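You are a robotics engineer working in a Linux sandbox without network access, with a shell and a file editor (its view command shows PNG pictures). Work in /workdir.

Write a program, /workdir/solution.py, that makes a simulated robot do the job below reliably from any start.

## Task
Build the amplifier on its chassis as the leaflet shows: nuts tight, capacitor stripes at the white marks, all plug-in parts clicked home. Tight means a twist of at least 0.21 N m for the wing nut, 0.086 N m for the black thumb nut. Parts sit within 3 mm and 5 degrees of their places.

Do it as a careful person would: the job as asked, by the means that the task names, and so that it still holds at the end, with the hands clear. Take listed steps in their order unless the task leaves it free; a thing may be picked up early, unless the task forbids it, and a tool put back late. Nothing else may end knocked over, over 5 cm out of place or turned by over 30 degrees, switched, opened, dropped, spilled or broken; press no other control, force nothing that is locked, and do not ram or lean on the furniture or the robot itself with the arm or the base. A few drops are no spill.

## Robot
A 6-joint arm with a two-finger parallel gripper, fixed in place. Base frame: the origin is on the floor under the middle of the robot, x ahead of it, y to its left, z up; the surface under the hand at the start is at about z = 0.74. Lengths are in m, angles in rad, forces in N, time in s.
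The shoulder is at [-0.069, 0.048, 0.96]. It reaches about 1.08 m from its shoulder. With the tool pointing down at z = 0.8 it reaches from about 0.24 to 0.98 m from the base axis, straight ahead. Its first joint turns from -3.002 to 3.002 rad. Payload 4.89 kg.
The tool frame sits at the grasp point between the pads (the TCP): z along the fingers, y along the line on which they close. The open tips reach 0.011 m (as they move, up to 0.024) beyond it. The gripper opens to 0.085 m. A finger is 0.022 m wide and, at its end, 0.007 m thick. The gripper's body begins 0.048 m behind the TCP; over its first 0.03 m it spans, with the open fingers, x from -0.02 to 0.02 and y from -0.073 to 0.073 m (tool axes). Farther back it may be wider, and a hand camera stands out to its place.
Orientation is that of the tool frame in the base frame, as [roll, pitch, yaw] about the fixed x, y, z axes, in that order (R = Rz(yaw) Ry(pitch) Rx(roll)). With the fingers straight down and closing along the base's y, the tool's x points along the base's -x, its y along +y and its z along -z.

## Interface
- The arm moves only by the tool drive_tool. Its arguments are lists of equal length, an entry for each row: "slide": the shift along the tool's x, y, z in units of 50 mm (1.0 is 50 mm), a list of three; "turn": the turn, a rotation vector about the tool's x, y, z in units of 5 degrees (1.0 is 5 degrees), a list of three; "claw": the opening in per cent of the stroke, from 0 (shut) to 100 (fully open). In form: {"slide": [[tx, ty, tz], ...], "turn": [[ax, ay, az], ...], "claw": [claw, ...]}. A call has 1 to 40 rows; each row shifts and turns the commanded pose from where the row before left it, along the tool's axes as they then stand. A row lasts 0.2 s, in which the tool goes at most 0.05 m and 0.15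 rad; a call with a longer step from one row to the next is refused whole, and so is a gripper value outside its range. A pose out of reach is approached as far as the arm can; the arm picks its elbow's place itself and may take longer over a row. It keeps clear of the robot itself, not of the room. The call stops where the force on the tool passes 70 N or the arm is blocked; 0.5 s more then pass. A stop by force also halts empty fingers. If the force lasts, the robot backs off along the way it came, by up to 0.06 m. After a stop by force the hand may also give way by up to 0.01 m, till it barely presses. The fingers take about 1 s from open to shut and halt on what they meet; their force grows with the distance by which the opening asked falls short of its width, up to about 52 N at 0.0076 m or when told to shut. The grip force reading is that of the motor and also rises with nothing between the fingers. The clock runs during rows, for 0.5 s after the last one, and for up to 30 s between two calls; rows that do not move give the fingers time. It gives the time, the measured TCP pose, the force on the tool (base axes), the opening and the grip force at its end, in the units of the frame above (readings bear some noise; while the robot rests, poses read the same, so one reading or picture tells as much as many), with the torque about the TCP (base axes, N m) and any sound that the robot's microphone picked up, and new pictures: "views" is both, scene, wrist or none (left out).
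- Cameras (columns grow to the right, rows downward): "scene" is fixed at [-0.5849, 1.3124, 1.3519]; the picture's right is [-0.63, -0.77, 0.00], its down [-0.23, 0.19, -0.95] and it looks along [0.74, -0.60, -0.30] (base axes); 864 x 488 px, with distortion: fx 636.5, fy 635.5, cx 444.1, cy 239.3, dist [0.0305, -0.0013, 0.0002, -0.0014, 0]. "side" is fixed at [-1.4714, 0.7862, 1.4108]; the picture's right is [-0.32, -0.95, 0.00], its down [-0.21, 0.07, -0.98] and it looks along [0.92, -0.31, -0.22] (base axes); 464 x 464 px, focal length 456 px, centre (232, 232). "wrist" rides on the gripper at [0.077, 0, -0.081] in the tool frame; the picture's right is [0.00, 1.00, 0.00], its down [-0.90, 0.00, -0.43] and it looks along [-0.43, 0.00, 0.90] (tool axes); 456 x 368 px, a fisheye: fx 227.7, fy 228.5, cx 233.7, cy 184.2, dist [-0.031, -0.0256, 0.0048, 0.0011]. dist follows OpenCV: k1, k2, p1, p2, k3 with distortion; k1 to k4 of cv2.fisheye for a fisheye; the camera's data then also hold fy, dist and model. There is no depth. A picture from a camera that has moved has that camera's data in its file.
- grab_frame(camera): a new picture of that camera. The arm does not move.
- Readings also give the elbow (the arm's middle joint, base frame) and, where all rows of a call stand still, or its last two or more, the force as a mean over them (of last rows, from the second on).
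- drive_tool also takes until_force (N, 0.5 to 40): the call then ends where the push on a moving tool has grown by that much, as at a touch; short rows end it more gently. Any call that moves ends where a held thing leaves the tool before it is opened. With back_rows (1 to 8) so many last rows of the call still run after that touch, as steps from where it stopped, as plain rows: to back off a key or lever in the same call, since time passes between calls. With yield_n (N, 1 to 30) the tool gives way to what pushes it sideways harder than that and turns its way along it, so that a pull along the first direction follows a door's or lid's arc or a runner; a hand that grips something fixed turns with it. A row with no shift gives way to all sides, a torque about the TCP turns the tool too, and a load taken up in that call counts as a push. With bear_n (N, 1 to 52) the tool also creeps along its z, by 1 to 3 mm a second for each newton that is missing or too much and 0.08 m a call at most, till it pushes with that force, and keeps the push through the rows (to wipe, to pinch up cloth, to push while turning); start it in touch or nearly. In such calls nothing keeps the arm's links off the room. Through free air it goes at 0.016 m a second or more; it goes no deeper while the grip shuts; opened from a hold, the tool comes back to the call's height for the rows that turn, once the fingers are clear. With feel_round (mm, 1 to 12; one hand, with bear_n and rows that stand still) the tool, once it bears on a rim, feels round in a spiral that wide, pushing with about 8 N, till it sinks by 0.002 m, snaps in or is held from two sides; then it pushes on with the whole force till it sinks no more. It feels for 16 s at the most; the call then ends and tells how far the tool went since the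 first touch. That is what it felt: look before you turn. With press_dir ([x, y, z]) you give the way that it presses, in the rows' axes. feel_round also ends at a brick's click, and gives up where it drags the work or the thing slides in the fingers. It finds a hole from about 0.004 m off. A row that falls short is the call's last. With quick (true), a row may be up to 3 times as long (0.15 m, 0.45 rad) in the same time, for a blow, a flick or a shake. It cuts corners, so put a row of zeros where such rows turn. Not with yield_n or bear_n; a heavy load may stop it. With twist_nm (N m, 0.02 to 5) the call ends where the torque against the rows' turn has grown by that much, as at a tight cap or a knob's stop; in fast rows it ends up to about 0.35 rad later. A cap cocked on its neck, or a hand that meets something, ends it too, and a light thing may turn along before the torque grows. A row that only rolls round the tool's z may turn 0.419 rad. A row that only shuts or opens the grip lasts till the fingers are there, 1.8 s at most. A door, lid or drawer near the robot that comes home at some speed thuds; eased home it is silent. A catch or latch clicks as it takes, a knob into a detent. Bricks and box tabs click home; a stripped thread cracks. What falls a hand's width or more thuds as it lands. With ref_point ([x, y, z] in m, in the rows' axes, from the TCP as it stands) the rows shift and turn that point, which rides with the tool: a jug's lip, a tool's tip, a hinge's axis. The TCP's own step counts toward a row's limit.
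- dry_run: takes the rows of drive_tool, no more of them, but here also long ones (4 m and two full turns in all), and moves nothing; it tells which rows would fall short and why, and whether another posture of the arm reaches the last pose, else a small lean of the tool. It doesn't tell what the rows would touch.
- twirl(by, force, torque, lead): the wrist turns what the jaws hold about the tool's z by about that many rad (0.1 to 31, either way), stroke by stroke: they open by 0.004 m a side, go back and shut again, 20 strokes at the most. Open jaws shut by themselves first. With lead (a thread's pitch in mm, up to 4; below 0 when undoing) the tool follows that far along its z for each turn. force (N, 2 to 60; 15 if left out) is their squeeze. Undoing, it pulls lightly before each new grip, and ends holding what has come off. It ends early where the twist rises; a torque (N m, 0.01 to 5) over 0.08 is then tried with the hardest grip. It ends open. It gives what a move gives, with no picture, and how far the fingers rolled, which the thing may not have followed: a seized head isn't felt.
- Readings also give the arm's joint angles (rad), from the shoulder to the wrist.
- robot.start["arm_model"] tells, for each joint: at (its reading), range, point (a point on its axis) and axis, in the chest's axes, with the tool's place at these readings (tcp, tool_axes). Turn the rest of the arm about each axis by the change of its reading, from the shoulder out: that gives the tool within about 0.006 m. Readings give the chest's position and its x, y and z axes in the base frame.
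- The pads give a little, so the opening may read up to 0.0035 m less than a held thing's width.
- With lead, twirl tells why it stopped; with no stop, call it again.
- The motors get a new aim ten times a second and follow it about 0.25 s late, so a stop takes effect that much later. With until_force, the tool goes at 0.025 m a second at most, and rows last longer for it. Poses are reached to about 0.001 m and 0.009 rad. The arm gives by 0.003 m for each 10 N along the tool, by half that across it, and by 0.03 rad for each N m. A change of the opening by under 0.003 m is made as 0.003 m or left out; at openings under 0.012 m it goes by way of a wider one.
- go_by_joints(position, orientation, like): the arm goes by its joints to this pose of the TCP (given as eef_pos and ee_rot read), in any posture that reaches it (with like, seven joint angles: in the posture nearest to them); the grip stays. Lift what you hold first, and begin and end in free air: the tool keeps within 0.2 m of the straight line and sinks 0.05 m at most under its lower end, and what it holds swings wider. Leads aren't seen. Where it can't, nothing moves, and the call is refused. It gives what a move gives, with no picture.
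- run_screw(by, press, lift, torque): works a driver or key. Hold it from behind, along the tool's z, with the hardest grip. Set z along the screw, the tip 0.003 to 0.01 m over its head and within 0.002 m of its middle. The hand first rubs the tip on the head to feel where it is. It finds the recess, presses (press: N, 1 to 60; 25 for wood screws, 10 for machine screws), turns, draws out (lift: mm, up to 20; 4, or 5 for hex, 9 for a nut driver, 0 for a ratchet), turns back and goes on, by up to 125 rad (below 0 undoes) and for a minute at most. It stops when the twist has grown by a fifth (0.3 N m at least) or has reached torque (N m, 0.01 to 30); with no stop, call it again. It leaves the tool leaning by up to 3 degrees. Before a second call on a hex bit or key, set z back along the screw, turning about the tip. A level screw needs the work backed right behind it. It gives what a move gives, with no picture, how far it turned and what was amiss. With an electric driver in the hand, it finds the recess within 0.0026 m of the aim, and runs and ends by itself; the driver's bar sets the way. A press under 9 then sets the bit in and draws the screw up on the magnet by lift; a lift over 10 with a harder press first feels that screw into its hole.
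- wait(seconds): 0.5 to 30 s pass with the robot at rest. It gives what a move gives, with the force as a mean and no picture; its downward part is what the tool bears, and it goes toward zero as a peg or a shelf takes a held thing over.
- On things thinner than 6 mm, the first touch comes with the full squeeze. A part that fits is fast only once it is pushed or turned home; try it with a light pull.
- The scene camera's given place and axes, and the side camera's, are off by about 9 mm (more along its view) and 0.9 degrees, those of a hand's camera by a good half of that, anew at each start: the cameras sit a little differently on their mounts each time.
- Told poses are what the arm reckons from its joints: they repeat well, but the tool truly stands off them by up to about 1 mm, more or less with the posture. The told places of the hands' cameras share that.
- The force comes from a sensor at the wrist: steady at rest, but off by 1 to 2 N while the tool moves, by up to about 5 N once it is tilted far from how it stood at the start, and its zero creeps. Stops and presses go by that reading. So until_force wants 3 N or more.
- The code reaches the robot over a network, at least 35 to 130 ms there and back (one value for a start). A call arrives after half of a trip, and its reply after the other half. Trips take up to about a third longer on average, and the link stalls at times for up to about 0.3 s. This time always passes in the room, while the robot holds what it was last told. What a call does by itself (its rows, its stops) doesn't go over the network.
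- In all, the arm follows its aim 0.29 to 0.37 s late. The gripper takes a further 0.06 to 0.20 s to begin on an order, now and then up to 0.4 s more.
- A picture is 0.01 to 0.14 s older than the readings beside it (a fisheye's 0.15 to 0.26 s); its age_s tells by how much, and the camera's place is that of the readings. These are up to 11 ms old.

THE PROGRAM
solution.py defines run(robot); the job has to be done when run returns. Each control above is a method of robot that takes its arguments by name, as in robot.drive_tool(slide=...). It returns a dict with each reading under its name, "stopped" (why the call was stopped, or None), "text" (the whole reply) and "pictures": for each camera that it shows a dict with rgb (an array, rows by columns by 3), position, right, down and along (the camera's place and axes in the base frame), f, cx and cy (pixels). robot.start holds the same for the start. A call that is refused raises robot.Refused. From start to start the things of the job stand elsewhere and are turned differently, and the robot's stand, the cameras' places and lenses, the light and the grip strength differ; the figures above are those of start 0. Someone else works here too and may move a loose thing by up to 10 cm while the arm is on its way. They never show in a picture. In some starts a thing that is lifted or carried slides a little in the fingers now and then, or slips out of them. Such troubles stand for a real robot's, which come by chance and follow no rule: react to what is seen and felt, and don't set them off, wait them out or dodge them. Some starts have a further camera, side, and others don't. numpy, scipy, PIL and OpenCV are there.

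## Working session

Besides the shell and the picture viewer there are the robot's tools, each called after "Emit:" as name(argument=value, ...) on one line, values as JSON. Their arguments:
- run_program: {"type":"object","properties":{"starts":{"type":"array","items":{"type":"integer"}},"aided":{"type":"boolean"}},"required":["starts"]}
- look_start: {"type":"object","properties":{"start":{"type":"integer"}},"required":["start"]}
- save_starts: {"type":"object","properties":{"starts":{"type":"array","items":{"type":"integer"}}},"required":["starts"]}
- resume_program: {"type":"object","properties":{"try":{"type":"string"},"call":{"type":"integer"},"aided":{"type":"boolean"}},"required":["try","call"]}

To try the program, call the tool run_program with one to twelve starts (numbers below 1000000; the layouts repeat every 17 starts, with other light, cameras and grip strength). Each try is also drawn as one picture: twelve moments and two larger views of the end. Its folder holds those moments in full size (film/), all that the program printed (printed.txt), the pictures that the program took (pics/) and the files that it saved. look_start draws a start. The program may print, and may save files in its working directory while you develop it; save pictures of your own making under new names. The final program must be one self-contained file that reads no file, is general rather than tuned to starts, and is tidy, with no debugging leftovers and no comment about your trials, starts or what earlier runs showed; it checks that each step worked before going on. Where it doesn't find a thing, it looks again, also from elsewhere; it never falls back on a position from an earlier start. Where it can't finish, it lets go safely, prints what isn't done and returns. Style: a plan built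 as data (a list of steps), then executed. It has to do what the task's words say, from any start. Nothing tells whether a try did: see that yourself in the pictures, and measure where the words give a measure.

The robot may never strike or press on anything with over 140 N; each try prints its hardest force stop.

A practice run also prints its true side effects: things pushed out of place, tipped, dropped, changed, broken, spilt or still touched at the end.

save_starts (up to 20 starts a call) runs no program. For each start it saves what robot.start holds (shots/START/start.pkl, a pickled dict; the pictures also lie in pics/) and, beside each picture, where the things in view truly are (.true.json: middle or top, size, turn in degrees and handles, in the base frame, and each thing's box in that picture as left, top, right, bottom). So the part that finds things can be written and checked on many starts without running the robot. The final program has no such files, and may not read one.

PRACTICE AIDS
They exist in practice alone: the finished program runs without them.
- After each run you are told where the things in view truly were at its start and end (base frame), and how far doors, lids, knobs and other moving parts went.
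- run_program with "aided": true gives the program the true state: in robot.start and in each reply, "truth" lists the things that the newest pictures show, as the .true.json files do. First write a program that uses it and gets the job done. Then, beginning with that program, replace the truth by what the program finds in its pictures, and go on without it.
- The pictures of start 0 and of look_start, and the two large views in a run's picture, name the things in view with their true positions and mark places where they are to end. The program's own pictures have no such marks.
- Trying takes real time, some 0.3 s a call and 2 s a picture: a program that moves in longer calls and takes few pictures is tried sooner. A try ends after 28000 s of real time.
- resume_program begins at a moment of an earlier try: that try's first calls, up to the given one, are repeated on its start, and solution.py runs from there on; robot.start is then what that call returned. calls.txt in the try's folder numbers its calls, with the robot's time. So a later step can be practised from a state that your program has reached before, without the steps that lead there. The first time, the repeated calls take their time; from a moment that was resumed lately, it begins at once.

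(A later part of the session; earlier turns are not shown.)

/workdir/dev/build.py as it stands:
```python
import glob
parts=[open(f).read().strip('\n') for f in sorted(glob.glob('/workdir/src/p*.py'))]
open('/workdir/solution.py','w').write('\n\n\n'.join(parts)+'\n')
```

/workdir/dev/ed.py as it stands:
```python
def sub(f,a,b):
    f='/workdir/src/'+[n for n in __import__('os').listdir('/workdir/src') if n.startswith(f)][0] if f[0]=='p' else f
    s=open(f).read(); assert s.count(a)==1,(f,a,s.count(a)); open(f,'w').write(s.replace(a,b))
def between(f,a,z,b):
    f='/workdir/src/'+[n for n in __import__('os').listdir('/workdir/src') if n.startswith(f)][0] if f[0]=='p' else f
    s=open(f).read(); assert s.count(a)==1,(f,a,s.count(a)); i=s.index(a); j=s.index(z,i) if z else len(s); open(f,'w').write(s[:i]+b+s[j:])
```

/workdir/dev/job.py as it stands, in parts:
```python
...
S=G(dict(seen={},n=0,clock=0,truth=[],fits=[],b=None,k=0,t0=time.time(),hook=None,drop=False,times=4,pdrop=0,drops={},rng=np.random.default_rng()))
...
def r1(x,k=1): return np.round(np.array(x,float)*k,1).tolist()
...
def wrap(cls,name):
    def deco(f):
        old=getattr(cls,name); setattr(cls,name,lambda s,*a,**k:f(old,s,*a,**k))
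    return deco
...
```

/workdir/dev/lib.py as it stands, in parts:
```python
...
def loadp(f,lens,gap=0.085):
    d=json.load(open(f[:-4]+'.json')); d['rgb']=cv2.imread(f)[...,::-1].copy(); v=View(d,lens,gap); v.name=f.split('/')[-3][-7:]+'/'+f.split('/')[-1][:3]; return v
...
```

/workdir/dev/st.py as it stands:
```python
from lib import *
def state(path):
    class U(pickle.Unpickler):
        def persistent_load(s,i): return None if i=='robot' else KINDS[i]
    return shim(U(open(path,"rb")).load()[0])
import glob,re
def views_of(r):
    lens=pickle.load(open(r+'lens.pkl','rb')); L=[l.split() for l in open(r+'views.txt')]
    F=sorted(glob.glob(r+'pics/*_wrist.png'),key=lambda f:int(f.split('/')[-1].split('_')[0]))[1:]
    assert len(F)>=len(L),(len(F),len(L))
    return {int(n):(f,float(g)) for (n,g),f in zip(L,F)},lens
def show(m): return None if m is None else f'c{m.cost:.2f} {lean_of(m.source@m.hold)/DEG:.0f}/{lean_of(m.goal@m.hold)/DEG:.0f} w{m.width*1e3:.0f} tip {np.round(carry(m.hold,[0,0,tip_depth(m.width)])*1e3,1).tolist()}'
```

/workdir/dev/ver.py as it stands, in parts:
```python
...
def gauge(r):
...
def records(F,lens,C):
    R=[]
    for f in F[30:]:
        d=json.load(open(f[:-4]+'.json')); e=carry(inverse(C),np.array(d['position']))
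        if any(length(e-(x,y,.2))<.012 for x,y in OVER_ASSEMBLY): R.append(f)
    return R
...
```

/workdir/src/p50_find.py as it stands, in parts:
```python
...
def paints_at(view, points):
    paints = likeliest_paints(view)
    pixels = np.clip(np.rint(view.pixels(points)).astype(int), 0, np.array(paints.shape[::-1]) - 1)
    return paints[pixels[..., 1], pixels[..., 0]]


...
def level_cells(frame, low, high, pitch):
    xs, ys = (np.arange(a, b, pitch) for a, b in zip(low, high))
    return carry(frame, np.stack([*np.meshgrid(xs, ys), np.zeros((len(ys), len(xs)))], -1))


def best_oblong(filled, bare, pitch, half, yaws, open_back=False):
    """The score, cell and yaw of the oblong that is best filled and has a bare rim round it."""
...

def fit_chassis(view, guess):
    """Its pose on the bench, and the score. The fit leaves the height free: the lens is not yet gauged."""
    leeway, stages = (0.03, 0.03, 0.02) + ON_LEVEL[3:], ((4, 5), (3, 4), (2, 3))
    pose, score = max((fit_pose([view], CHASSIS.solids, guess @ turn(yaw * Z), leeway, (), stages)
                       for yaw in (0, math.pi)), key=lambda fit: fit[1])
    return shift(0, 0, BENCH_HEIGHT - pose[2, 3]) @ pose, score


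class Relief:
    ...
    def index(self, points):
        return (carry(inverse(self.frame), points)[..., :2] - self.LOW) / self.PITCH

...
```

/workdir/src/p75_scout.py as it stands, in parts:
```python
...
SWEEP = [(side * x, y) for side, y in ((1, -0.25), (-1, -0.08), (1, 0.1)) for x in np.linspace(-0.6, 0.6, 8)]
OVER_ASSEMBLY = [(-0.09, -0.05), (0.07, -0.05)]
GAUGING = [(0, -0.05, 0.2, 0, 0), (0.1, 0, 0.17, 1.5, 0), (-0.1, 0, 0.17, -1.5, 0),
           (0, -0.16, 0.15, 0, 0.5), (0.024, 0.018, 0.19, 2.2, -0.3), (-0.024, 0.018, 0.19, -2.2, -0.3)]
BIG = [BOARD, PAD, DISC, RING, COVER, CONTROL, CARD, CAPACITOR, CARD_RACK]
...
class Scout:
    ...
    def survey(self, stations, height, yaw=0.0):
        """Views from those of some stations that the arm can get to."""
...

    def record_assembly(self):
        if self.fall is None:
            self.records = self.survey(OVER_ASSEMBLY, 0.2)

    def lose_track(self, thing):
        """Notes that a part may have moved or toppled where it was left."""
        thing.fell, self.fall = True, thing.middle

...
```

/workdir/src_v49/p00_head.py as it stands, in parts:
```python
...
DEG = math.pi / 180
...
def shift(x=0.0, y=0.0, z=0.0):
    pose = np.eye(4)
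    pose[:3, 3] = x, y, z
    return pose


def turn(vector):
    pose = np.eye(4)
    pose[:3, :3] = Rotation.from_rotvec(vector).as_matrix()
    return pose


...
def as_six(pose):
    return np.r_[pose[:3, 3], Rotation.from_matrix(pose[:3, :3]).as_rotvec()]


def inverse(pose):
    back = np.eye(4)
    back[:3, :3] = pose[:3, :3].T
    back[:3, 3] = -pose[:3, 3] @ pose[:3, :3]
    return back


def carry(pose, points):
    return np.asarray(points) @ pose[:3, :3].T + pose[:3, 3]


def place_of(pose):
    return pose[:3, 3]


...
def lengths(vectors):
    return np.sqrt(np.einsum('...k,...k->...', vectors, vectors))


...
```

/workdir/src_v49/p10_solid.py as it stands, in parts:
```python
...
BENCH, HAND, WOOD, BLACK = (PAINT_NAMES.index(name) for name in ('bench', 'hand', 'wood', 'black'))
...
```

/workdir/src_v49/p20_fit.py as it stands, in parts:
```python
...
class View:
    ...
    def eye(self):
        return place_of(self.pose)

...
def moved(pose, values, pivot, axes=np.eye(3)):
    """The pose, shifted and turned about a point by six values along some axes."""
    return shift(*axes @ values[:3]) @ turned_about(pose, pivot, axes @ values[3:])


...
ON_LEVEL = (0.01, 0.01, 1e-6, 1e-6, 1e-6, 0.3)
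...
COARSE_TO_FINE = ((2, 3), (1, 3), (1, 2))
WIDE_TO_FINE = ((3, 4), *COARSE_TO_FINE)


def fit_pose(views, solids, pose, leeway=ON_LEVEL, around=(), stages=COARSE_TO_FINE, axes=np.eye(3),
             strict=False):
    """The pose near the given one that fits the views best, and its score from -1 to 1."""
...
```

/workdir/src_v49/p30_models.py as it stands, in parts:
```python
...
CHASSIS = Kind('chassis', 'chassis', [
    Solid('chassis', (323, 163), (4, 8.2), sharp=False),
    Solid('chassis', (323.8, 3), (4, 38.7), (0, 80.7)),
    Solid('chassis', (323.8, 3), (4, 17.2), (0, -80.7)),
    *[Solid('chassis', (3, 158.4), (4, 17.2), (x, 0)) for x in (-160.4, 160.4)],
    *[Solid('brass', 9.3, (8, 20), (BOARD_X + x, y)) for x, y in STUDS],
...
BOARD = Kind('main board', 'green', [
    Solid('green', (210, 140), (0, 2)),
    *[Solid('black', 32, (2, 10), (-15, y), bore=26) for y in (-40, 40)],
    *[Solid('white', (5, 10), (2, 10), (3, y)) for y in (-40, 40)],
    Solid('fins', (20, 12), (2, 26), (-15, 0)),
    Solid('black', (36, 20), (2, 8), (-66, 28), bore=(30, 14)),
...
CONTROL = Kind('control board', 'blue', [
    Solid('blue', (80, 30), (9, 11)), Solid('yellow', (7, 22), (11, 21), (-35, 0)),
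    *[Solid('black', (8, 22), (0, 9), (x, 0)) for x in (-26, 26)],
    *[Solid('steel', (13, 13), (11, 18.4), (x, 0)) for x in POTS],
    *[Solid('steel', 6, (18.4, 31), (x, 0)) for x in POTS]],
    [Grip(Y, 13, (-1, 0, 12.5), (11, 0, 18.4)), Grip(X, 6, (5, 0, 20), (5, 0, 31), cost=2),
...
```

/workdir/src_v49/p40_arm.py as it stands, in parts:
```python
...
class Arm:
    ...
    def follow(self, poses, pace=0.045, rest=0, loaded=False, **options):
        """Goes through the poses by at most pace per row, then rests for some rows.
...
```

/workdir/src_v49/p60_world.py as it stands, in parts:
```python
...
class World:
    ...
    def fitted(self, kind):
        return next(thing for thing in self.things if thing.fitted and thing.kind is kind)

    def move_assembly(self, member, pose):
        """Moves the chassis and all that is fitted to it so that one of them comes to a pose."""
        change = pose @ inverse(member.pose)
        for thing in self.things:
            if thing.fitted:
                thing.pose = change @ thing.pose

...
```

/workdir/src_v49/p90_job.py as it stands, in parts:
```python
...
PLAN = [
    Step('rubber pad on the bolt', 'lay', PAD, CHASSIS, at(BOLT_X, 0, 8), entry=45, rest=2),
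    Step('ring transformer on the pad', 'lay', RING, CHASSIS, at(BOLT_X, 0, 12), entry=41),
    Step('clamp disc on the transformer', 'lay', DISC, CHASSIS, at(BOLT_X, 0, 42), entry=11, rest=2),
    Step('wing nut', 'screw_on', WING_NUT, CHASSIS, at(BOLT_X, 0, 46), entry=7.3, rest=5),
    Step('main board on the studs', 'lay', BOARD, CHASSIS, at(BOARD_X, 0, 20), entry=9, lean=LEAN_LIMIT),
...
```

```bash
cd /workdir/dev; grep -n "def level_cells" -A8 ../src/p*.py; grep -n "def paints_at" -A12 ../src/p*.py; cat > t_rec.py <<'E'
from ver import *
from multiprocessing import Pool
def parts(C,n):
    B=C@PLAN[4].seat; K=B@PLAN[15].seat; base={CHASSIS:C,BOARD:B,CONTROL:K}
    return [(s.kind.solids,base[s.base]@s.seat) for s in PLAN[:n]]
def one(r):
    lens,C,F=gauge(r); R=records(F,lens,C); out=[]; rng=np.random.default_rng(0)
    if len(R)!=38: return f'{r} {len(R)} records'
    for n in (0,4,5,12,18):
        V=[loadp(f,lens) for f in R[2*n:2*n+2]]; t0=time.time()
        P,s=fit_pose(V,CHASSIS.solids,C,around=parts(C,n),stages=WIDE_TO_FINE); t=time.time()-t0
        bad=[]
        for d in ((.03,0,0),(0,.03,0),(.06,.04,.2)):
            G_=C@shift(d[0],d[1],0)@turn(d[2]*Z); bad.append(round(fit_pose(V,CHASSIS.solids,G_,around=parts(G_,n),stages=WIDE_TO_FINE)[1],2))
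        out.append(f'{n}: {s:.2f} {bad} {t:.1f}s')
    return r[-9:]+' '+' | '.join(out)
with Pool(2) as p:
    for l in p.imap(one,[f'/workdir/runs/058_start{s}' for s in (107,108,109,110,112,114,116,117)]): print(l,flush=True)
E
OMP_NUM_THREADS=1 timeout 550 python t_rec.py
```

```text
../src/p50_find.py:236:def level_cells(frame, low, high, pitch):
../src/p50_find.py-237-    xs, ys = (np.arange(a, b, pitch) for a, b in zip(low, high))
../src/p50_find.py-238-    return carry(frame, np.stack([*np.meshgrid(xs, ys), np.zeros((len(ys), len(xs)))], -1))
../src/p50_find.py-239-
../src/p50_find.py-240-
../src/p50_find.py-241-def best_oblong(filled, bare, pitch, half, yaws, open_back=False):
../src/p50_find.py-242-    """The score, cell and yaw of the oblong that is best filled and has a bare rim round it."""
../src/p50_find.py-243-    reach = int((length(half) + 0.03) / pitch)
../src/p50_find.py-244-    offsets = np.mgrid[-reach:reach + 1, -reach:reach + 1].T * pitch
../src/p50_find.py:34:def paints_at(view, points):
../src/p50_find.py-35-    paints = likeliest_paints(view)
../src/p50_find.py-36-    pixels = np.clip(np.rint(view.pixels(points)).astype(int), 0, np.array(paints.shape[::-1]) - 1)
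../src/p50_find.py-37-    return paints[pixels[..., 1], pixels[..., 0]]
../src/p50_find.py-38-
../src/p50_find.py-39-
../src/p50_find.py-40-def paint_numbers(names):
../src/p50_find.py-41-    return [PAINT_NAMES.index(name) for name in names.split()]
../src/p50_find.py-42-
../src/p50_find.py-43-
../src/p50_find.py-44-# ---------------------------------------------------------------- recognising parts
../src/p50_find.py-45-
../src/p50_find.py-46-CELL = 0.002
/workdir/runs/058_start107 34 records
/workdir/runs/058_start108 34 records
/workdir/runs/058_start109 34 records
/workdir/runs/058_start110 34 records
/workdir/runs/058_start112 34 records
/workdir/runs/058_start114 34 records
/workdir/runs/058_start116 34 records
/workdir/runs/058_start117 34 records
```

```bash
cd /workdir/dev; sed -i 's/len(R)!=38/len(R)!=34/; s/for n in (0,4,5,12,18)/for n in (2,4,5,12,18)/; s/R\[2\*n:2\*n+2\]/R[2*n-4:2*n-2]/' t_rec.py; OMP_NUM_THREADS=1 timeout 550 python t_rec.py
```

```text
_start107 2: 0.74 [0.03, -0.36, -0.64] 0.2s | 4: 0.77 [0.04, -0.37, -0.63] 0.2s | 5: 0.74 [0.2, -0.45, -0.67] 0.2s | 12: 0.77 [0.25, -0.49, -0.65] 0.2s | 18: 0.73 [0.26, -0.48, -0.63] 0.2s
_start108 2: 0.64 [-0.03, -0.36, -0.59] 0.2s | 4: 0.62 [-0.03, -0.4, -0.57] 0.2s | 5: 0.68 [0.14, -0.48, -0.68] 0.2s | 12: 0.67 [0.13, -0.54, -0.65] 0.2s | 18: 0.73 [0.21, -0.47, -0.6] 0.2s
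_start109 2: 0.69 [-0.05, -0.37, -0.63] 0.2s | 4: 0.71 [-0.0, -0.38, -0.62] 0.2s | 5: 0.77 [0.2, -0.44, -0.69] 0.2s | 12: 0.72 [0.17, -0.53, -0.69] 0.2s | 18: 0.70 [0.21, -0.5, -0.64] 0.2s
_start110 2: 0.55 [-0.1, -0.38, -0.59] 0.2s | 4: 0.66 [-0.02, -0.35, -0.59] 0.2s | 5: 0.62 [0.1, -0.46, -0.68] 0.2s | 12: 0.62 [0.09, -0.49, -0.67] 0.2s | 18: 0.56 [0.1, -0.49, -0.64] 0.2s
_start112 2: 0.71 [-0.0, -0.38, -0.58] 0.2s | 4: 0.73 [0.03, -0.39, -0.56] 0.2s | 5: 0.74 [0.19, -0.46, -0.67] 0.2s | 12: 0.73 [0.18, -0.5, -0.67] 0.2s | 18: 0.79 [0.26, -0.49, -0.63] 0.3s
_start114 2: 0.76 [0.01, -0.34, -0.6] 0.2s | 4: 0.77 [0.03, -0.36, -0.57] 0.2s | 5: 0.80 [0.21, -0.41, -0.66] 0.2s | 12: 0.80 [0.22, -0.44, -0.64] 0.2s | 18: 0.80 [0.26, -0.46, -0.65] 0.3s
_start116 2: 0.76 [0.01, -0.32, -0.58] 0.2s | 4: 0.72 [0.01, -0.33, -0.55] 0.3s | 5: 0.78 [0.22, -0.45, -0.63] 0.4s | 12: 0.80 [0.29, -0.47, -0.61] 0.2s | 18: 0.78 [0.28, -0.46, -0.59] 0.2s
_start117 2: 0.72 [-0.01, -0.36, -0.59] 0.2s | 4: 0.75 [0.02, -0.38, -0.57] 0.2s | 5: 0.77 [0.2, -0.37, -0.66] 0.2s | 12: 0.78 [0.22, -0.41, -0.64] 0.2s | 18: 0.80 [0.28, -0.47, -0.64] 0.2s
```

```bash
cd /workdir/dev; cat > e_follow.py <<'E'
from ed import *
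sub('p50','''def fit_chassis(view, guess):
    """Its pose on the bench, and the score. The fit leaves the height free: the lens is not yet gauged."""
    leeway, stages = (0.03, 0.03, 0.02) + ON_LEVEL[3:], ((4, 5), (3, 4), (2, 3))
    pose, score = max((fit_pose([view], CHASSIS.solids, guess @ turn(yaw * Z), leeway, (), stages)
''','''def assembly_guess(view, last):
    """Where a view shows the chassis, with whatever is fitted to it, near its last pose."""
    cells = level_cells(last @ shift(0, 0, 0.012), (-0.32, -0.26), (0.32, 0.26), 0.005)
    paints = paints_at(view, cells)
    _, cell, yaw = best_oblong(~np.isin(paints, (BENCH, HAND)), paints == BENCH, 0.005, (0.162, 0.082),
                               np.arange(-60, 61, 3) * DEG)
    return shift(*(cells[cell] - place_of(last))[:2], 0) @ last @ turn(yaw * Z)


def fit_chassis(view, guess):
    """Its pose on the bench, and the score. The fit leaves the height free: the lens is not yet gauged."""
    leeway = (0.03, 0.03, 0.02) + ON_LEVEL[3:]
    pose, score = max((fit_pose([view], CHASSIS.solids, guess @ turn(yaw * Z), leeway, (), WIDE_TO_COARSE)
''')
sub('p20','''WIDE_TO_FINE = ((3, 4), *COARSE_TO_FINE)
''','''WIDE_TO_FINE = ((3, 4), *COARSE_TO_FINE)
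WIDE_TO_COARSE = ((4, 5), (3, 4), (2, 3))
''')
sub('p75','''    def record_assembly(self):
        if self.fall is None:
            self.records = self.survey(OVER_ASSEMBLY, 0.2)
''','''    def assembly_pose(self, views, guess, stages):
        """The chassis's pose near a guess if the views bear it out, else None."""
        change = guess @ inverse(self.chassis.pose)
        parts = [(thing.kind.solids, change @ thing.pose) for thing in self.world.things
                 if thing.fitted and thing is not self.chassis]
        pose, fit = fit_pose(views, CHASSIS.solids, guess, (0.03, 0.03) + ON_LEVEL[2:], parts, stages)
        return pose if fit > 0.35 else None

    def record_assembly(self):
        """Takes the records. If the chassis is not in its place in them, looks for it from higher up."""
        if self.fall is not None:
            return
        self.records = self.survey(OVER_ASSEMBLY, 0.2)
        if self.records and self.assembly_pose(self.records, self.chassis.pose, [(1, 2)]) is None:
            views = self.survey([(0, -0.08), (-0.1, -0.12), (0.1, -0.12)], 0.38)
            for view in views:
                guess = assembly_guess(view, self.chassis.pose)
                if (pose := self.assembly_pose(views, guess, WIDE_TO_COARSE + COARSE_TO_FINE)) is not None:
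                    self.world.move_assembly(self.chassis, pose)
                    self.records = self.survey(OVER_ASSEMBLY, 0.2)
                    break
''')
E
python e_follow.py; cd ..; python dev/build.py; cp solution.py keep/solution_v50.bak
cat > solution.py <<'E'
import sys; sys.path.insert(0,'/workdir/dev')
import job
from job import *
FAKE={1:(.07,.05,.2),5:(-.08,.03,-.25),9:(.03,0,0),13:(0,-.09,.1),16:(.004,.002,0),18:(-.05,-.06,.3)}
@wrap(Scout,'record_assembly')
def _(old,s):
    true=s.chassis.pose; d=FAKE.pop(S.left,None)
    if d: s.world.move_assembly(s.chassis,true@shift(d[0],d[1],0)@turn(d[2]*Z))
    n=S.n; old(s)
    if d or S.n-n>8: builtins.print('follow',S.left,d,'calls',S.n-n,'err mm/mrad',r1(as_six(inverse(true)@s.chassis.pose),1e3))
run=job.run
E
```

```text
(no output)
```

Emit:
run_program(starts=[115,23], aided=true)

```text
start 115: the program ran to its end; ended at 8211 s after 3323 calls; force stops 0; side effects: none; picture: runs/059_start115/film.png
truly, at the start (base frame, m): rubber pad middle [0.204, 0.677, 0.762], turned -48.0 degrees; ring transformer middle [0.37, 0.784, 0.755], turned -68.0 degrees; clamp disc middle [0.268, 0.735, 0.762], turned -48.0 degrees; green main board middle [0.925, 0.377, 0.753], turned -133.0 degrees; wing nut middle [0.31, 0.68, 0.746], turned 130.0 degrees; black thumb nut middle [0.136, 0.485, 0.748], turned -146.0 degrees; black thumb nut middle [0.122, 0.63, 0.75], turned -35.0 degrees; yellow fuse cover middle [0.727, 0.334, 0.749], turned -148.0 degrees; blue relay middle [0.184, 0.595, 0.746], turned 36.0 degrees; striped capacitor middle [0.614, 0.167, 0.752], turned -55.0 degrees; striped capacitor middle [0.552, 0.234, 0.752], turned 17.0 degrees; red amplifier card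 middle [0.817, 0.125, 0.747], turned -159.0 degrees; red amplifier card middle [0.73, 0.06, 0.747], turned -50.0 degrees; blue control board middle [0.43, 0.186, 0.755], turned -47.0 degrees; grey ribbed knob middle [0.673, 0.271, 0.748], turned -99.0 degrees; grey ribbed knob middle [0.701, 0.413, 0.748], turned 28.0 degrees
truly, at the end (base frame, m): rubber pad middle [0.369, 0.607, 0.75], turned -17.0 degrees; ring transformer middle [0.368, 0.606, 0.767], turned -82.0 degrees; clamp disc middle [0.368, 0.607, 0.784], turned -63.0 degrees; green main board middle [0.485, 0.491, 0.773], turned -45.0 degrees; wing nut middle [0.368, 0.606, 0.794], turned -104.0 degrees; black thumb nut middle [0.46, 0.601, 0.772], turned 165.0 degrees; black thumb nut middle [0.51, 0.379, 0.772], turned -137.0 degrees; yellow fuse cover middle [0.417, 0.516, 0.772], turned 135.0 degrees; blue relay middle [0.458, 0.557, 0.776], turned -45.0 degrees; striped capacitor middle [0.446, 0.473, 0.782], turned -45.0 degrees; striped capacitor middle [0.503, 0.529, 0.783], turned -45.0 degrees; red amplifier card middle [0.557, 0.461, 0.785], turned -45.0 degrees; red amplifier card middle [0.53, 0.488, 0.784], turned -45.0 degrees; blue control board middle [0.494, 0.434, 0.778], turned -45.0 degrees; grey ribbed knob middle [0.717, 0.321, 0.748], turned -97.0 degrees; grey ribbed knob middle [0.701, 0.413, 0.748], turned 28.0 degrees
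follow 1 (0.07, 0.05, 0.2) calls 14 err mm/mrad [0.4, 0.1, -0.0, -0.0, -0.0, 0.5]
follow 5 (-0.08, 0.03, -0.25) calls 14 err mm/mrad [0.2, -0.4, -0.0, -0.0, 0.0, 0.7]
follow 9 (0.03, 0, 0) calls 14 err mm/mrad [0.8, -0.8, -0.0, -0.0, 0.0, 1.8]
follow 13 (0, -0.09, 0.1) calls 15 err mm/mrad [0.5, -0.1, -0.0, -0.0, 0.0, 0.3]
follow 16 (0.004, 0.002, 0) calls 14 err mm/mrad [0.5, -0.7, -0.0, 0.0, -0.0, 0.3]
1474 the grey knob cannot be taken so that it fits.
1640 the grey knob cannot be taken so that it fits.
1807 the grey knob cannot be taken so that it fits.
1974 the grey knob cannot be taken so that it fits.
1975 FAILED left grey knob
2146 the grey knob cannot be taken so that it fits.
2315 the grey knob cannot be taken so that it fits.
2478 the grey knob cannot be taken so that it fits.
2645 the grey knob cannot be taken so that it fits.
2646 FAILED middle grey knob
follow 18 (-0.05, -0.06, 0.3) calls 14 err mm/mrad [0.3, 0.4, -0.0, -0.0, 0.0, -0.2]
2823 the orange knob cannot be taken so that it fits.
2989 the orange knob cannot be taken so that it fits.
3155 the orange knob cannot be taken so that it fits.
3319 the orange knob cannot be taken so that it fits.
3320 FAILED orange knob
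3321 left: 0  real 8759

start 23: the program ran to its end; ended at 8460 s after 3412 calls; force stops 0; side effects: none; picture: runs/059_start23/film.png
truly, at the start (base frame, m): rubber pad middle [0.283, 0.55, 0.762], turned -43.0 degrees; ring transformer middle [0.347, 0.223, 0.755], turned -62.0 degrees; clamp disc middle [0.342, 0.613, 0.762], turned -43.0 degrees; green main board middle [0.953, 0.202, 0.753], turned 36.0 degrees; wing nut middle [0.438, 0.542, 0.746], turned 54.0 degrees; black thumb nut middle [0.275, 0.432, 0.748], turned 148.0 degrees; black thumb nut middle [0.26, 0.63, 0.748], turned -56.0 degrees; yellow fuse cover middle [1.049, 0.034, 0.749], turned 12.0 degrees; blue relay middle [0.294, 0.365, 0.746], turned 59.0 degrees; striped capacitor middle [0.733, -0.091, 0.752], turned -112.0 degrees; striped capacitor middle [0.74, 0.06, 0.752], turned 67.0 degrees; red amplifier card middle [0.651, 0.027, 0.747], turned 54.0 degrees; red amplifier card middle [0.83, 0.062, 0.747], turned 73.0 degrees; blue control board middle [0.722, 0.202, 0.755], turned 128.0 degrees; grey ribbed knob middle [0.522, 0.102, 0.748], turned 146.0 degrees; grey ribbed knob middle [0.865, 0.482, 0.748], turned -132.0 degrees
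truly, at the end (base frame, m): rubber pad middle [0.475, 0.431, 0.75], turned -104.0 degrees; ring transformer middle [0.474, 0.429, 0.767], turned -32.0 degrees; clamp disc middle [0.474, 0.431, 0.784], turned -74.0 degrees; green main board middle [0.59, 0.313, 0.773], turned -45.0 degrees; wing nut middle [0.474, 0.43, 0.794], turned -94.0 degrees; black thumb nut middle [0.566, 0.424, 0.772], turned -128.0 degrees; black thumb nut middle [0.615, 0.202, 0.772], turned 135.0 degrees; yellow fuse cover middle [0.522, 0.339, 0.772], turned -45.0 degrees; blue relay middle [0.563, 0.38, 0.776], turned -45.0 degrees; striped capacitor middle [0.552, 0.296, 0.782], turned -45.0 degrees; striped capacitor middle [0.608, 0.352, 0.782], turned -46.0 degrees; red amplifier card middle [0.635, 0.311, 0.784], turned -45.0 degrees; red amplifier card middle [0.662, 0.284, 0.784], turned -45.0 degrees; blue control board middle [0.599, 0.257, 0.778], turned -45.0 degrees; grey ribbed knob middle [0.519, 0.102, 0.748], turned -157.0 degrees; grey ribbed knob middle [0.865, 0.482, 0.748], turned -132.0 degrees
follow 1 (0.07, 0.05, 0.2) calls 14 err mm/mrad [-0.1, 0.1, -0.0, -0.0, 0.0, 0.3]
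follow 5 (-0.08, 0.03, -0.25) calls 14 err mm/mrad [0.0, 0.0, -0.0, -0.0, 0.0, -0.3]
follow 9 (0.03, 0, 0) calls 14 err mm/mrad [-0.7, 0.3, -0.0, 0.0, -0.0, -7.4]
follow 13 (0, -0.09, 0.1) calls 15 err mm/mrad [0.7, 0.1, -0.0, -0.0, 0.0, -3.4]
follow 16 (0.004, 0.002, 0) calls 4 err mm/mrad [4.0, 2.0, 0.0, -0.0, 0.0, 0.0]
1545 the grey knob cannot be taken so that it fits.
1715 the grey knob cannot be taken so that it fits.
1884 the grey knob cannot be taken so that it fits.
2049 the grey knob cannot be taken so that it fits.
2050 FAILED left grey knob
2221 the grey knob cannot be taken so that it fits.
2388 the grey knob cannot be taken so that it fits.
2560 the grey knob cannot be taken so that it fits.
2727 the grey knob cannot be taken so that it fits.
2728 FAILED middle grey knob
follow 18 (-0.05, -0.06, 0.3) calls 14 err mm/mrad [-3.3, -1.7, -0.0, -0.0, 0.0, -3.8]
2910 the orange knob cannot be taken so that it fits.
3075 the orange knob cannot be taken so that it fits.
3242 the orange knob cannot be taken so that it fits.
3408 the orange knob cannot be taken so that it fits.
3409 FAILED orange knob
3410 left: 0  real 8804
```

```bash
cd /workdir; cp keep/solution_v50.bak solution.py; grep -n "== left grey" -A14 runs/059_start115/log.txt | head -24 | cut -c1-200; sed -n 1,200p src/p00*.py | grep -n "def inverse" -B30 -A40; cd dev; cat > t_det.py <<'E'
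from st import *
for f in sorted(glob.glob('/workdir/runs/059_start115/st*.pkl'))[:19]:
    b=state(f); print(f[-8:],[f'{np.abs(t.pose[:3,:3].T@t.pose[:3,:3]-np.eye(3)).max():.0e}' for t in b.world.things if t.fitted and t.kind in (CHASSIS,BOARD,CONTROL)], 'aim %.0e'%np.abs(b.arm.aim[:3,:3].T@b.arm.aim[:3,:3]-np.eye(3)).max())
E
python t_det.py
```

```text
184:1294 == left grey knob clock 2346 real 2346
185-1314  examine grey knob->grey knob merit 1.30 at [334.6, -22.6, 7.4] moved [-0.4, 0.3, -0.0] z [-0.0, 0.0, 1.0]  | true bbed knob d[0.4, 0.7, -0.2] tilt 0
186-1314  take cost -0.80 lean 0/0 w16 tip [0.0, 0.0, 2.0]
187-1323    hover [0.1, -0.1, 0.0] 0.65 last 0.48 gap 0.0148 F [1.0, -0.3, -1.1]
188-1333   sink -0.9:-1 -1.9:-1 -3.0:-1 -4.1:-1 -4.9:-0 -4.9:2 -4.9:4 F [-0.4, -0.3, 4.0]
189-1342  examine grey knob->grey knob merit 1.29 at [330.3, 44.7, 7.4] moved [-0.5, 0.5, -0.1] z [0.0, 0.0, 1.0]  | true bbed knob d[0.8, 0.4, -0.2] tilt 0
190-1342  take cost -0.80 lean 0/0 w16 tip [0.0, 0.0, 2.0]
191-1351    hover [-0.0, 0.0, -0.0] 0.70 last 0.61 gap 0.0148 F [0.7, 0.6, -0.6]
192-1361   sink -1.0:0 -2.0:0 -2.8:-0 -4.0:-0 -5.2:-0 -5.3:1 -5.3:4 F [-0.1, -0.0, 4.1]
193-1370  examine grey knob->grey knob merit 1.26 at [329.5, 43.8, 7.4] moved [-0.6, 0.6, 0.1] z [0.0, 0.0, 1.0]  | true bbed knob d[0.6, 0.3, -0.2] tilt 0
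194-1370  take cost -0.80 lean 0/0 w16 tip [0.0, 0.0, 2.0]
195-1379    hover [0.0, 0.0, -0.0] 0.69 last 0.61 gap 0.0148 F [1.3, 0.2, -1.5]
196-1389   sink -0.8:1 -1.6:1 -2.9:1 -3.9:1 -5.0:1 -5.6:2 -5.6:4 F [1.2, 0.3, 2.5]
197-1398  examine grey knob->grey knob merit 1.30 at [330.0, 44.2, 7.4] moved [-0.4, 0.6, -0.2] z [0.0, 0.0, 1.0]  | true bbed knob d[0.2, 0.2, -0.2] tilt 0
198-1398  take cost -0.80 lean 0/0 w16 tip [0.0, 0.0, 2.0]
--
210:1475 == left grey knob clock 2854 real 2854
211-1481  examine grey knob->grey knob merit 1.25 at [330.4, 44.8, 7.4] moved [-0.1, 0.7, -0.3] z [0.0, 0.0, 1.0]  | true bbed knob d[-0.1, 0.3, -0.2] tilt 0
212-1481  take cost -0.80 lean 0/0 w16 tip [0.0, 0.0, 2.0]
213-1490    hover [0.1, 0.1, -0.0] 0.66 last 0.53 gap 0.0148 F [1.2, -0.7, -1.1]
214-1499   sink -0.8:-0 -2.0:-0 -2.9:-0 -3.9:-0 -4.8:-0 -5.0:2 F [1.1, -0.6, 1.7]
215-1508  examine grey knob->grey knob merit 1.23 at [329.1, 44.1, 7.4] moved [-0.1, 0.8, -0.2] z [-0.0, 0.0, 1.0]  | true bbed knob d[0.5, 0.8, -0.2] tilt 0
216-1508  take cost -0.80 lean 0/0 w16 tip [0.0, 0.0, 2.0]
217-1517    hover [-0.0, -0.0, -0.0] 0.69 last 0.68 gap 0.0148 F [1.3, 0.1, -2.1]
22-    """Something went otherwise than planned. Another attempt may mend it."""
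23-
24-
25-class Impasse(Exception):
26-    """Something went wrong that another attempt would only make worse."""
27-
28-
29-# ---------------------------------------------------------------- poses (4 x 4 matrices)
30-
31-def shift(x=0.0, y=0.0, z=0.0):
32-    pose = np.eye(4)
33-    pose[:3, 3] = x, y, z
34-    return pose
35-
36-
37-def turn(vector):
38-    pose = np.eye(4)
39-    pose[:3, :3] = Rotation.from_rotvec(vector).as_matrix()
40-    return pose
41-
42-
43-def nudge(six):
44-    """The pose for a shift (three numbers) and a rotation vector (three more)."""
45-    return shift(*six[:3]) @ turn(six[3:])
46-
47-
48-def as_six(pose):
49-    return np.r_[pose[:3, 3], Rotation.from_matrix(pose[:3, :3]).as_rotvec()]
50-
51-
52:def inverse(pose):
53-    back = np.eye(4)
54-    back[:3, :3] = pose[:3, :3].T
55-    back[:3, 3] = -pose[:3, 3] @ pose[:3, :3]
56-    return back
57-
58-
59-def carry(pose, points):
60-    return np.asarray(points) @ pose[:3, :3].T + pose[:3, 3]
61-
62-
63-def place_of(pose):
64-    return pose[:3, 3]
65-
66-
67-def turned_about(pose, point, vector):
68-    return shift(*point) @ turn(vector) @ shift(*-np.asarray(point)) @ pose
69-
70-
71-def heading(vector):
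72-    return math.atan2(vector[1], vector[0])
73-
74-
75-def length(vector):
76-    return float(np.linalg.norm(vector))
77-
78-
79-def lengths(vectors):
80-    return np.sqrt(np.einsum('...k,...k->...', vectors, vectors))
81-
82-
83-def unit(vectors):
84-    return vectors / np.maximum(lengths(vectors), 1e-12)[..., None]
85-
86-
87-def wrapped(angle):
88-    return (angle + math.pi) % math.tau - math.pi
0035.pkl ['9e-16'] aim 7e-16
0089.pkl ['2e-15'] aim 2e-16
0152.pkl ['6e-14'] aim 2e-16
0190.pkl ['2e-13'] aim 4e-16
0334.pkl ['6e-13'] aim 7e-16
0369.pkl ['2e-12', '3e-12'] aim 2e-16
0654.pkl ['5e-11', '5e-11'] aim 3e-16
0775.pkl ['1e-10', '1e-10'] aim 1e-16
0835.pkl ['4e-10', '4e-10'] aim 3e-16
0894.pkl ['1e-09', '1e-09'] aim 4e-16
0971.pkl ['3e-08', '3e-08'] aim 3e-16
1012.pkl ['1e-07', '1e-07'] aim 4e-16
1074.pkl ['3e-07', '3e-07'] aim 2e-16
1141.pkl ['9e-07', '9e-07'] aim 2e-16
1218.pkl ['2e-05', '2e-05'] aim 2e-16
1254.pkl ['7e-05', '7e-05'] aim 2e-16
1294.pkl ['2e-04', '2e-04', '4e-04'] aim 2e-16
1475.pkl ['2e-03', '2e-03', '2e-03'] aim 4e-16
1641.pkl ['2e-03', '2e-03', '2e-03'] aim 7e-16
```

```bash
cd /workdir/dev; cat > e_follow2.py <<'E'
from ed import *
sub('p00','''def inverse(pose):
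    back = np.eye(4)
    back[:3, :3] = pose[:3, :3].T
    back[:3, 3] = -pose[:3, 3] @ pose[:3, :3]
    return back
''','''def inverse(pose):
    """In full: a mere transpose lets rounding errors grow in a pose that is corrected again and again."""
    return np.linalg.inv(pose)
''')
s=open('/workdir/src/'+[f for f in __import__('os').listdir('/workdir/src') if f.startswith('p75')][0]).read()
old=s[s.index('    def assembly_pose('):s.index('    def lose_track(')]
sub('p75',old,'''    def follow_chassis(self, views, guess, stages):
        """Whether views bear out the chassis near a guess. If it has moved, the assembly's models follow."""
        last = self.chassis.pose
        parts = [(thing.kind.solids, guess @ inverse(last) @ thing.pose) for thing in self.world.things
                 if thing.fitted and thing is not self.chassis]
        pose, fit = fit_pose(views, CHASSIS.solids, guess, (0.03, 0.03) + ON_LEVEL[2:], parts, stages)
        if fit > 0.35 and lengths(carry(pose, CHASSIS.corners) - carry(last, CHASSIS.corners)).max() > 0.003:
            self.world.move_assembly(self.chassis, pose)
        return fit > 0.35

    def record_assembly(self):
        """Takes the records. If the chassis is not in its place in them, looks for it from higher up."""
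        if self.fall is not None:
            return
        self.records, last = self.survey(OVER_ASSEMBLY, 0.2), self.chassis.pose
        if self.records and not self.follow_chassis(self.records, last, COARSE_TO_FINE):
            views, stages = self.survey(BEFORE_ASSEMBLY, 0.38), WIDE_TO_COARSE + COARSE_TO_FINE
            if any(self.follow_chassis(views, assembly_guess(view, last), stages) for view in views):
                self.records = self.survey(OVER_ASSEMBLY, 0.2)

''')
sub('p75','''OVER_ASSEMBLY = [(-0.09, -0.05), (0.07, -0.05)]
''','''OVER_ASSEMBLY = [(-0.09, -0.05), (0.07, -0.05)]
BEFORE_ASSEMBLY = [(0, -0.08), (-0.1, -0.12), (0.1, -0.12)]
''')
E
python e_follow2.py; cd ..; python dev/build.py; awk 'length>110' solution.py | wc -l; python -m pyflakes solution.py 2>&1 | head; grep -n "inverse(" solution.py | grep -v "pose\|tool\|frame\|hold\|last\|source\|goal\|guess" | head -20; cd dev; cat > t_inv.py <<'E'
from st import *
b=state(sorted(glob.glob('/workdir/runs/059_start115/st*.pkl'))[6]); w=b.world; rng=np.random.default_rng(0)
for i in range(300):
    m=w.fitted((CHASSIS,BOARD)[i%2]); w.move_assembly(m,moved(m.pose,rng.normal(size=6)*1e-3,m.middle))
print([f'{np.abs(t.pose[:3,:3].T@t.pose[:3,:3]-np.eye(3)).max():.0e}' for t in w.things if t.fitted])
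E
python t_inv.py; cp ../solution.py ../keep/solution_v51.bak; rm -rf ../src_v51; cp -r ../src ../src_v51
```

```text
0
python3.13: No module named pyflakes
574:        return [inverse(view.told @ error) @ placed for view in views]
886:            rows += [as_six(inverse(a) @ b) for a, b in zip(stations, stations[1:])]
['5e-11', '5e-11', '5e-11', '5e-11', '5e-11', '5e-11', '8e-11']
```

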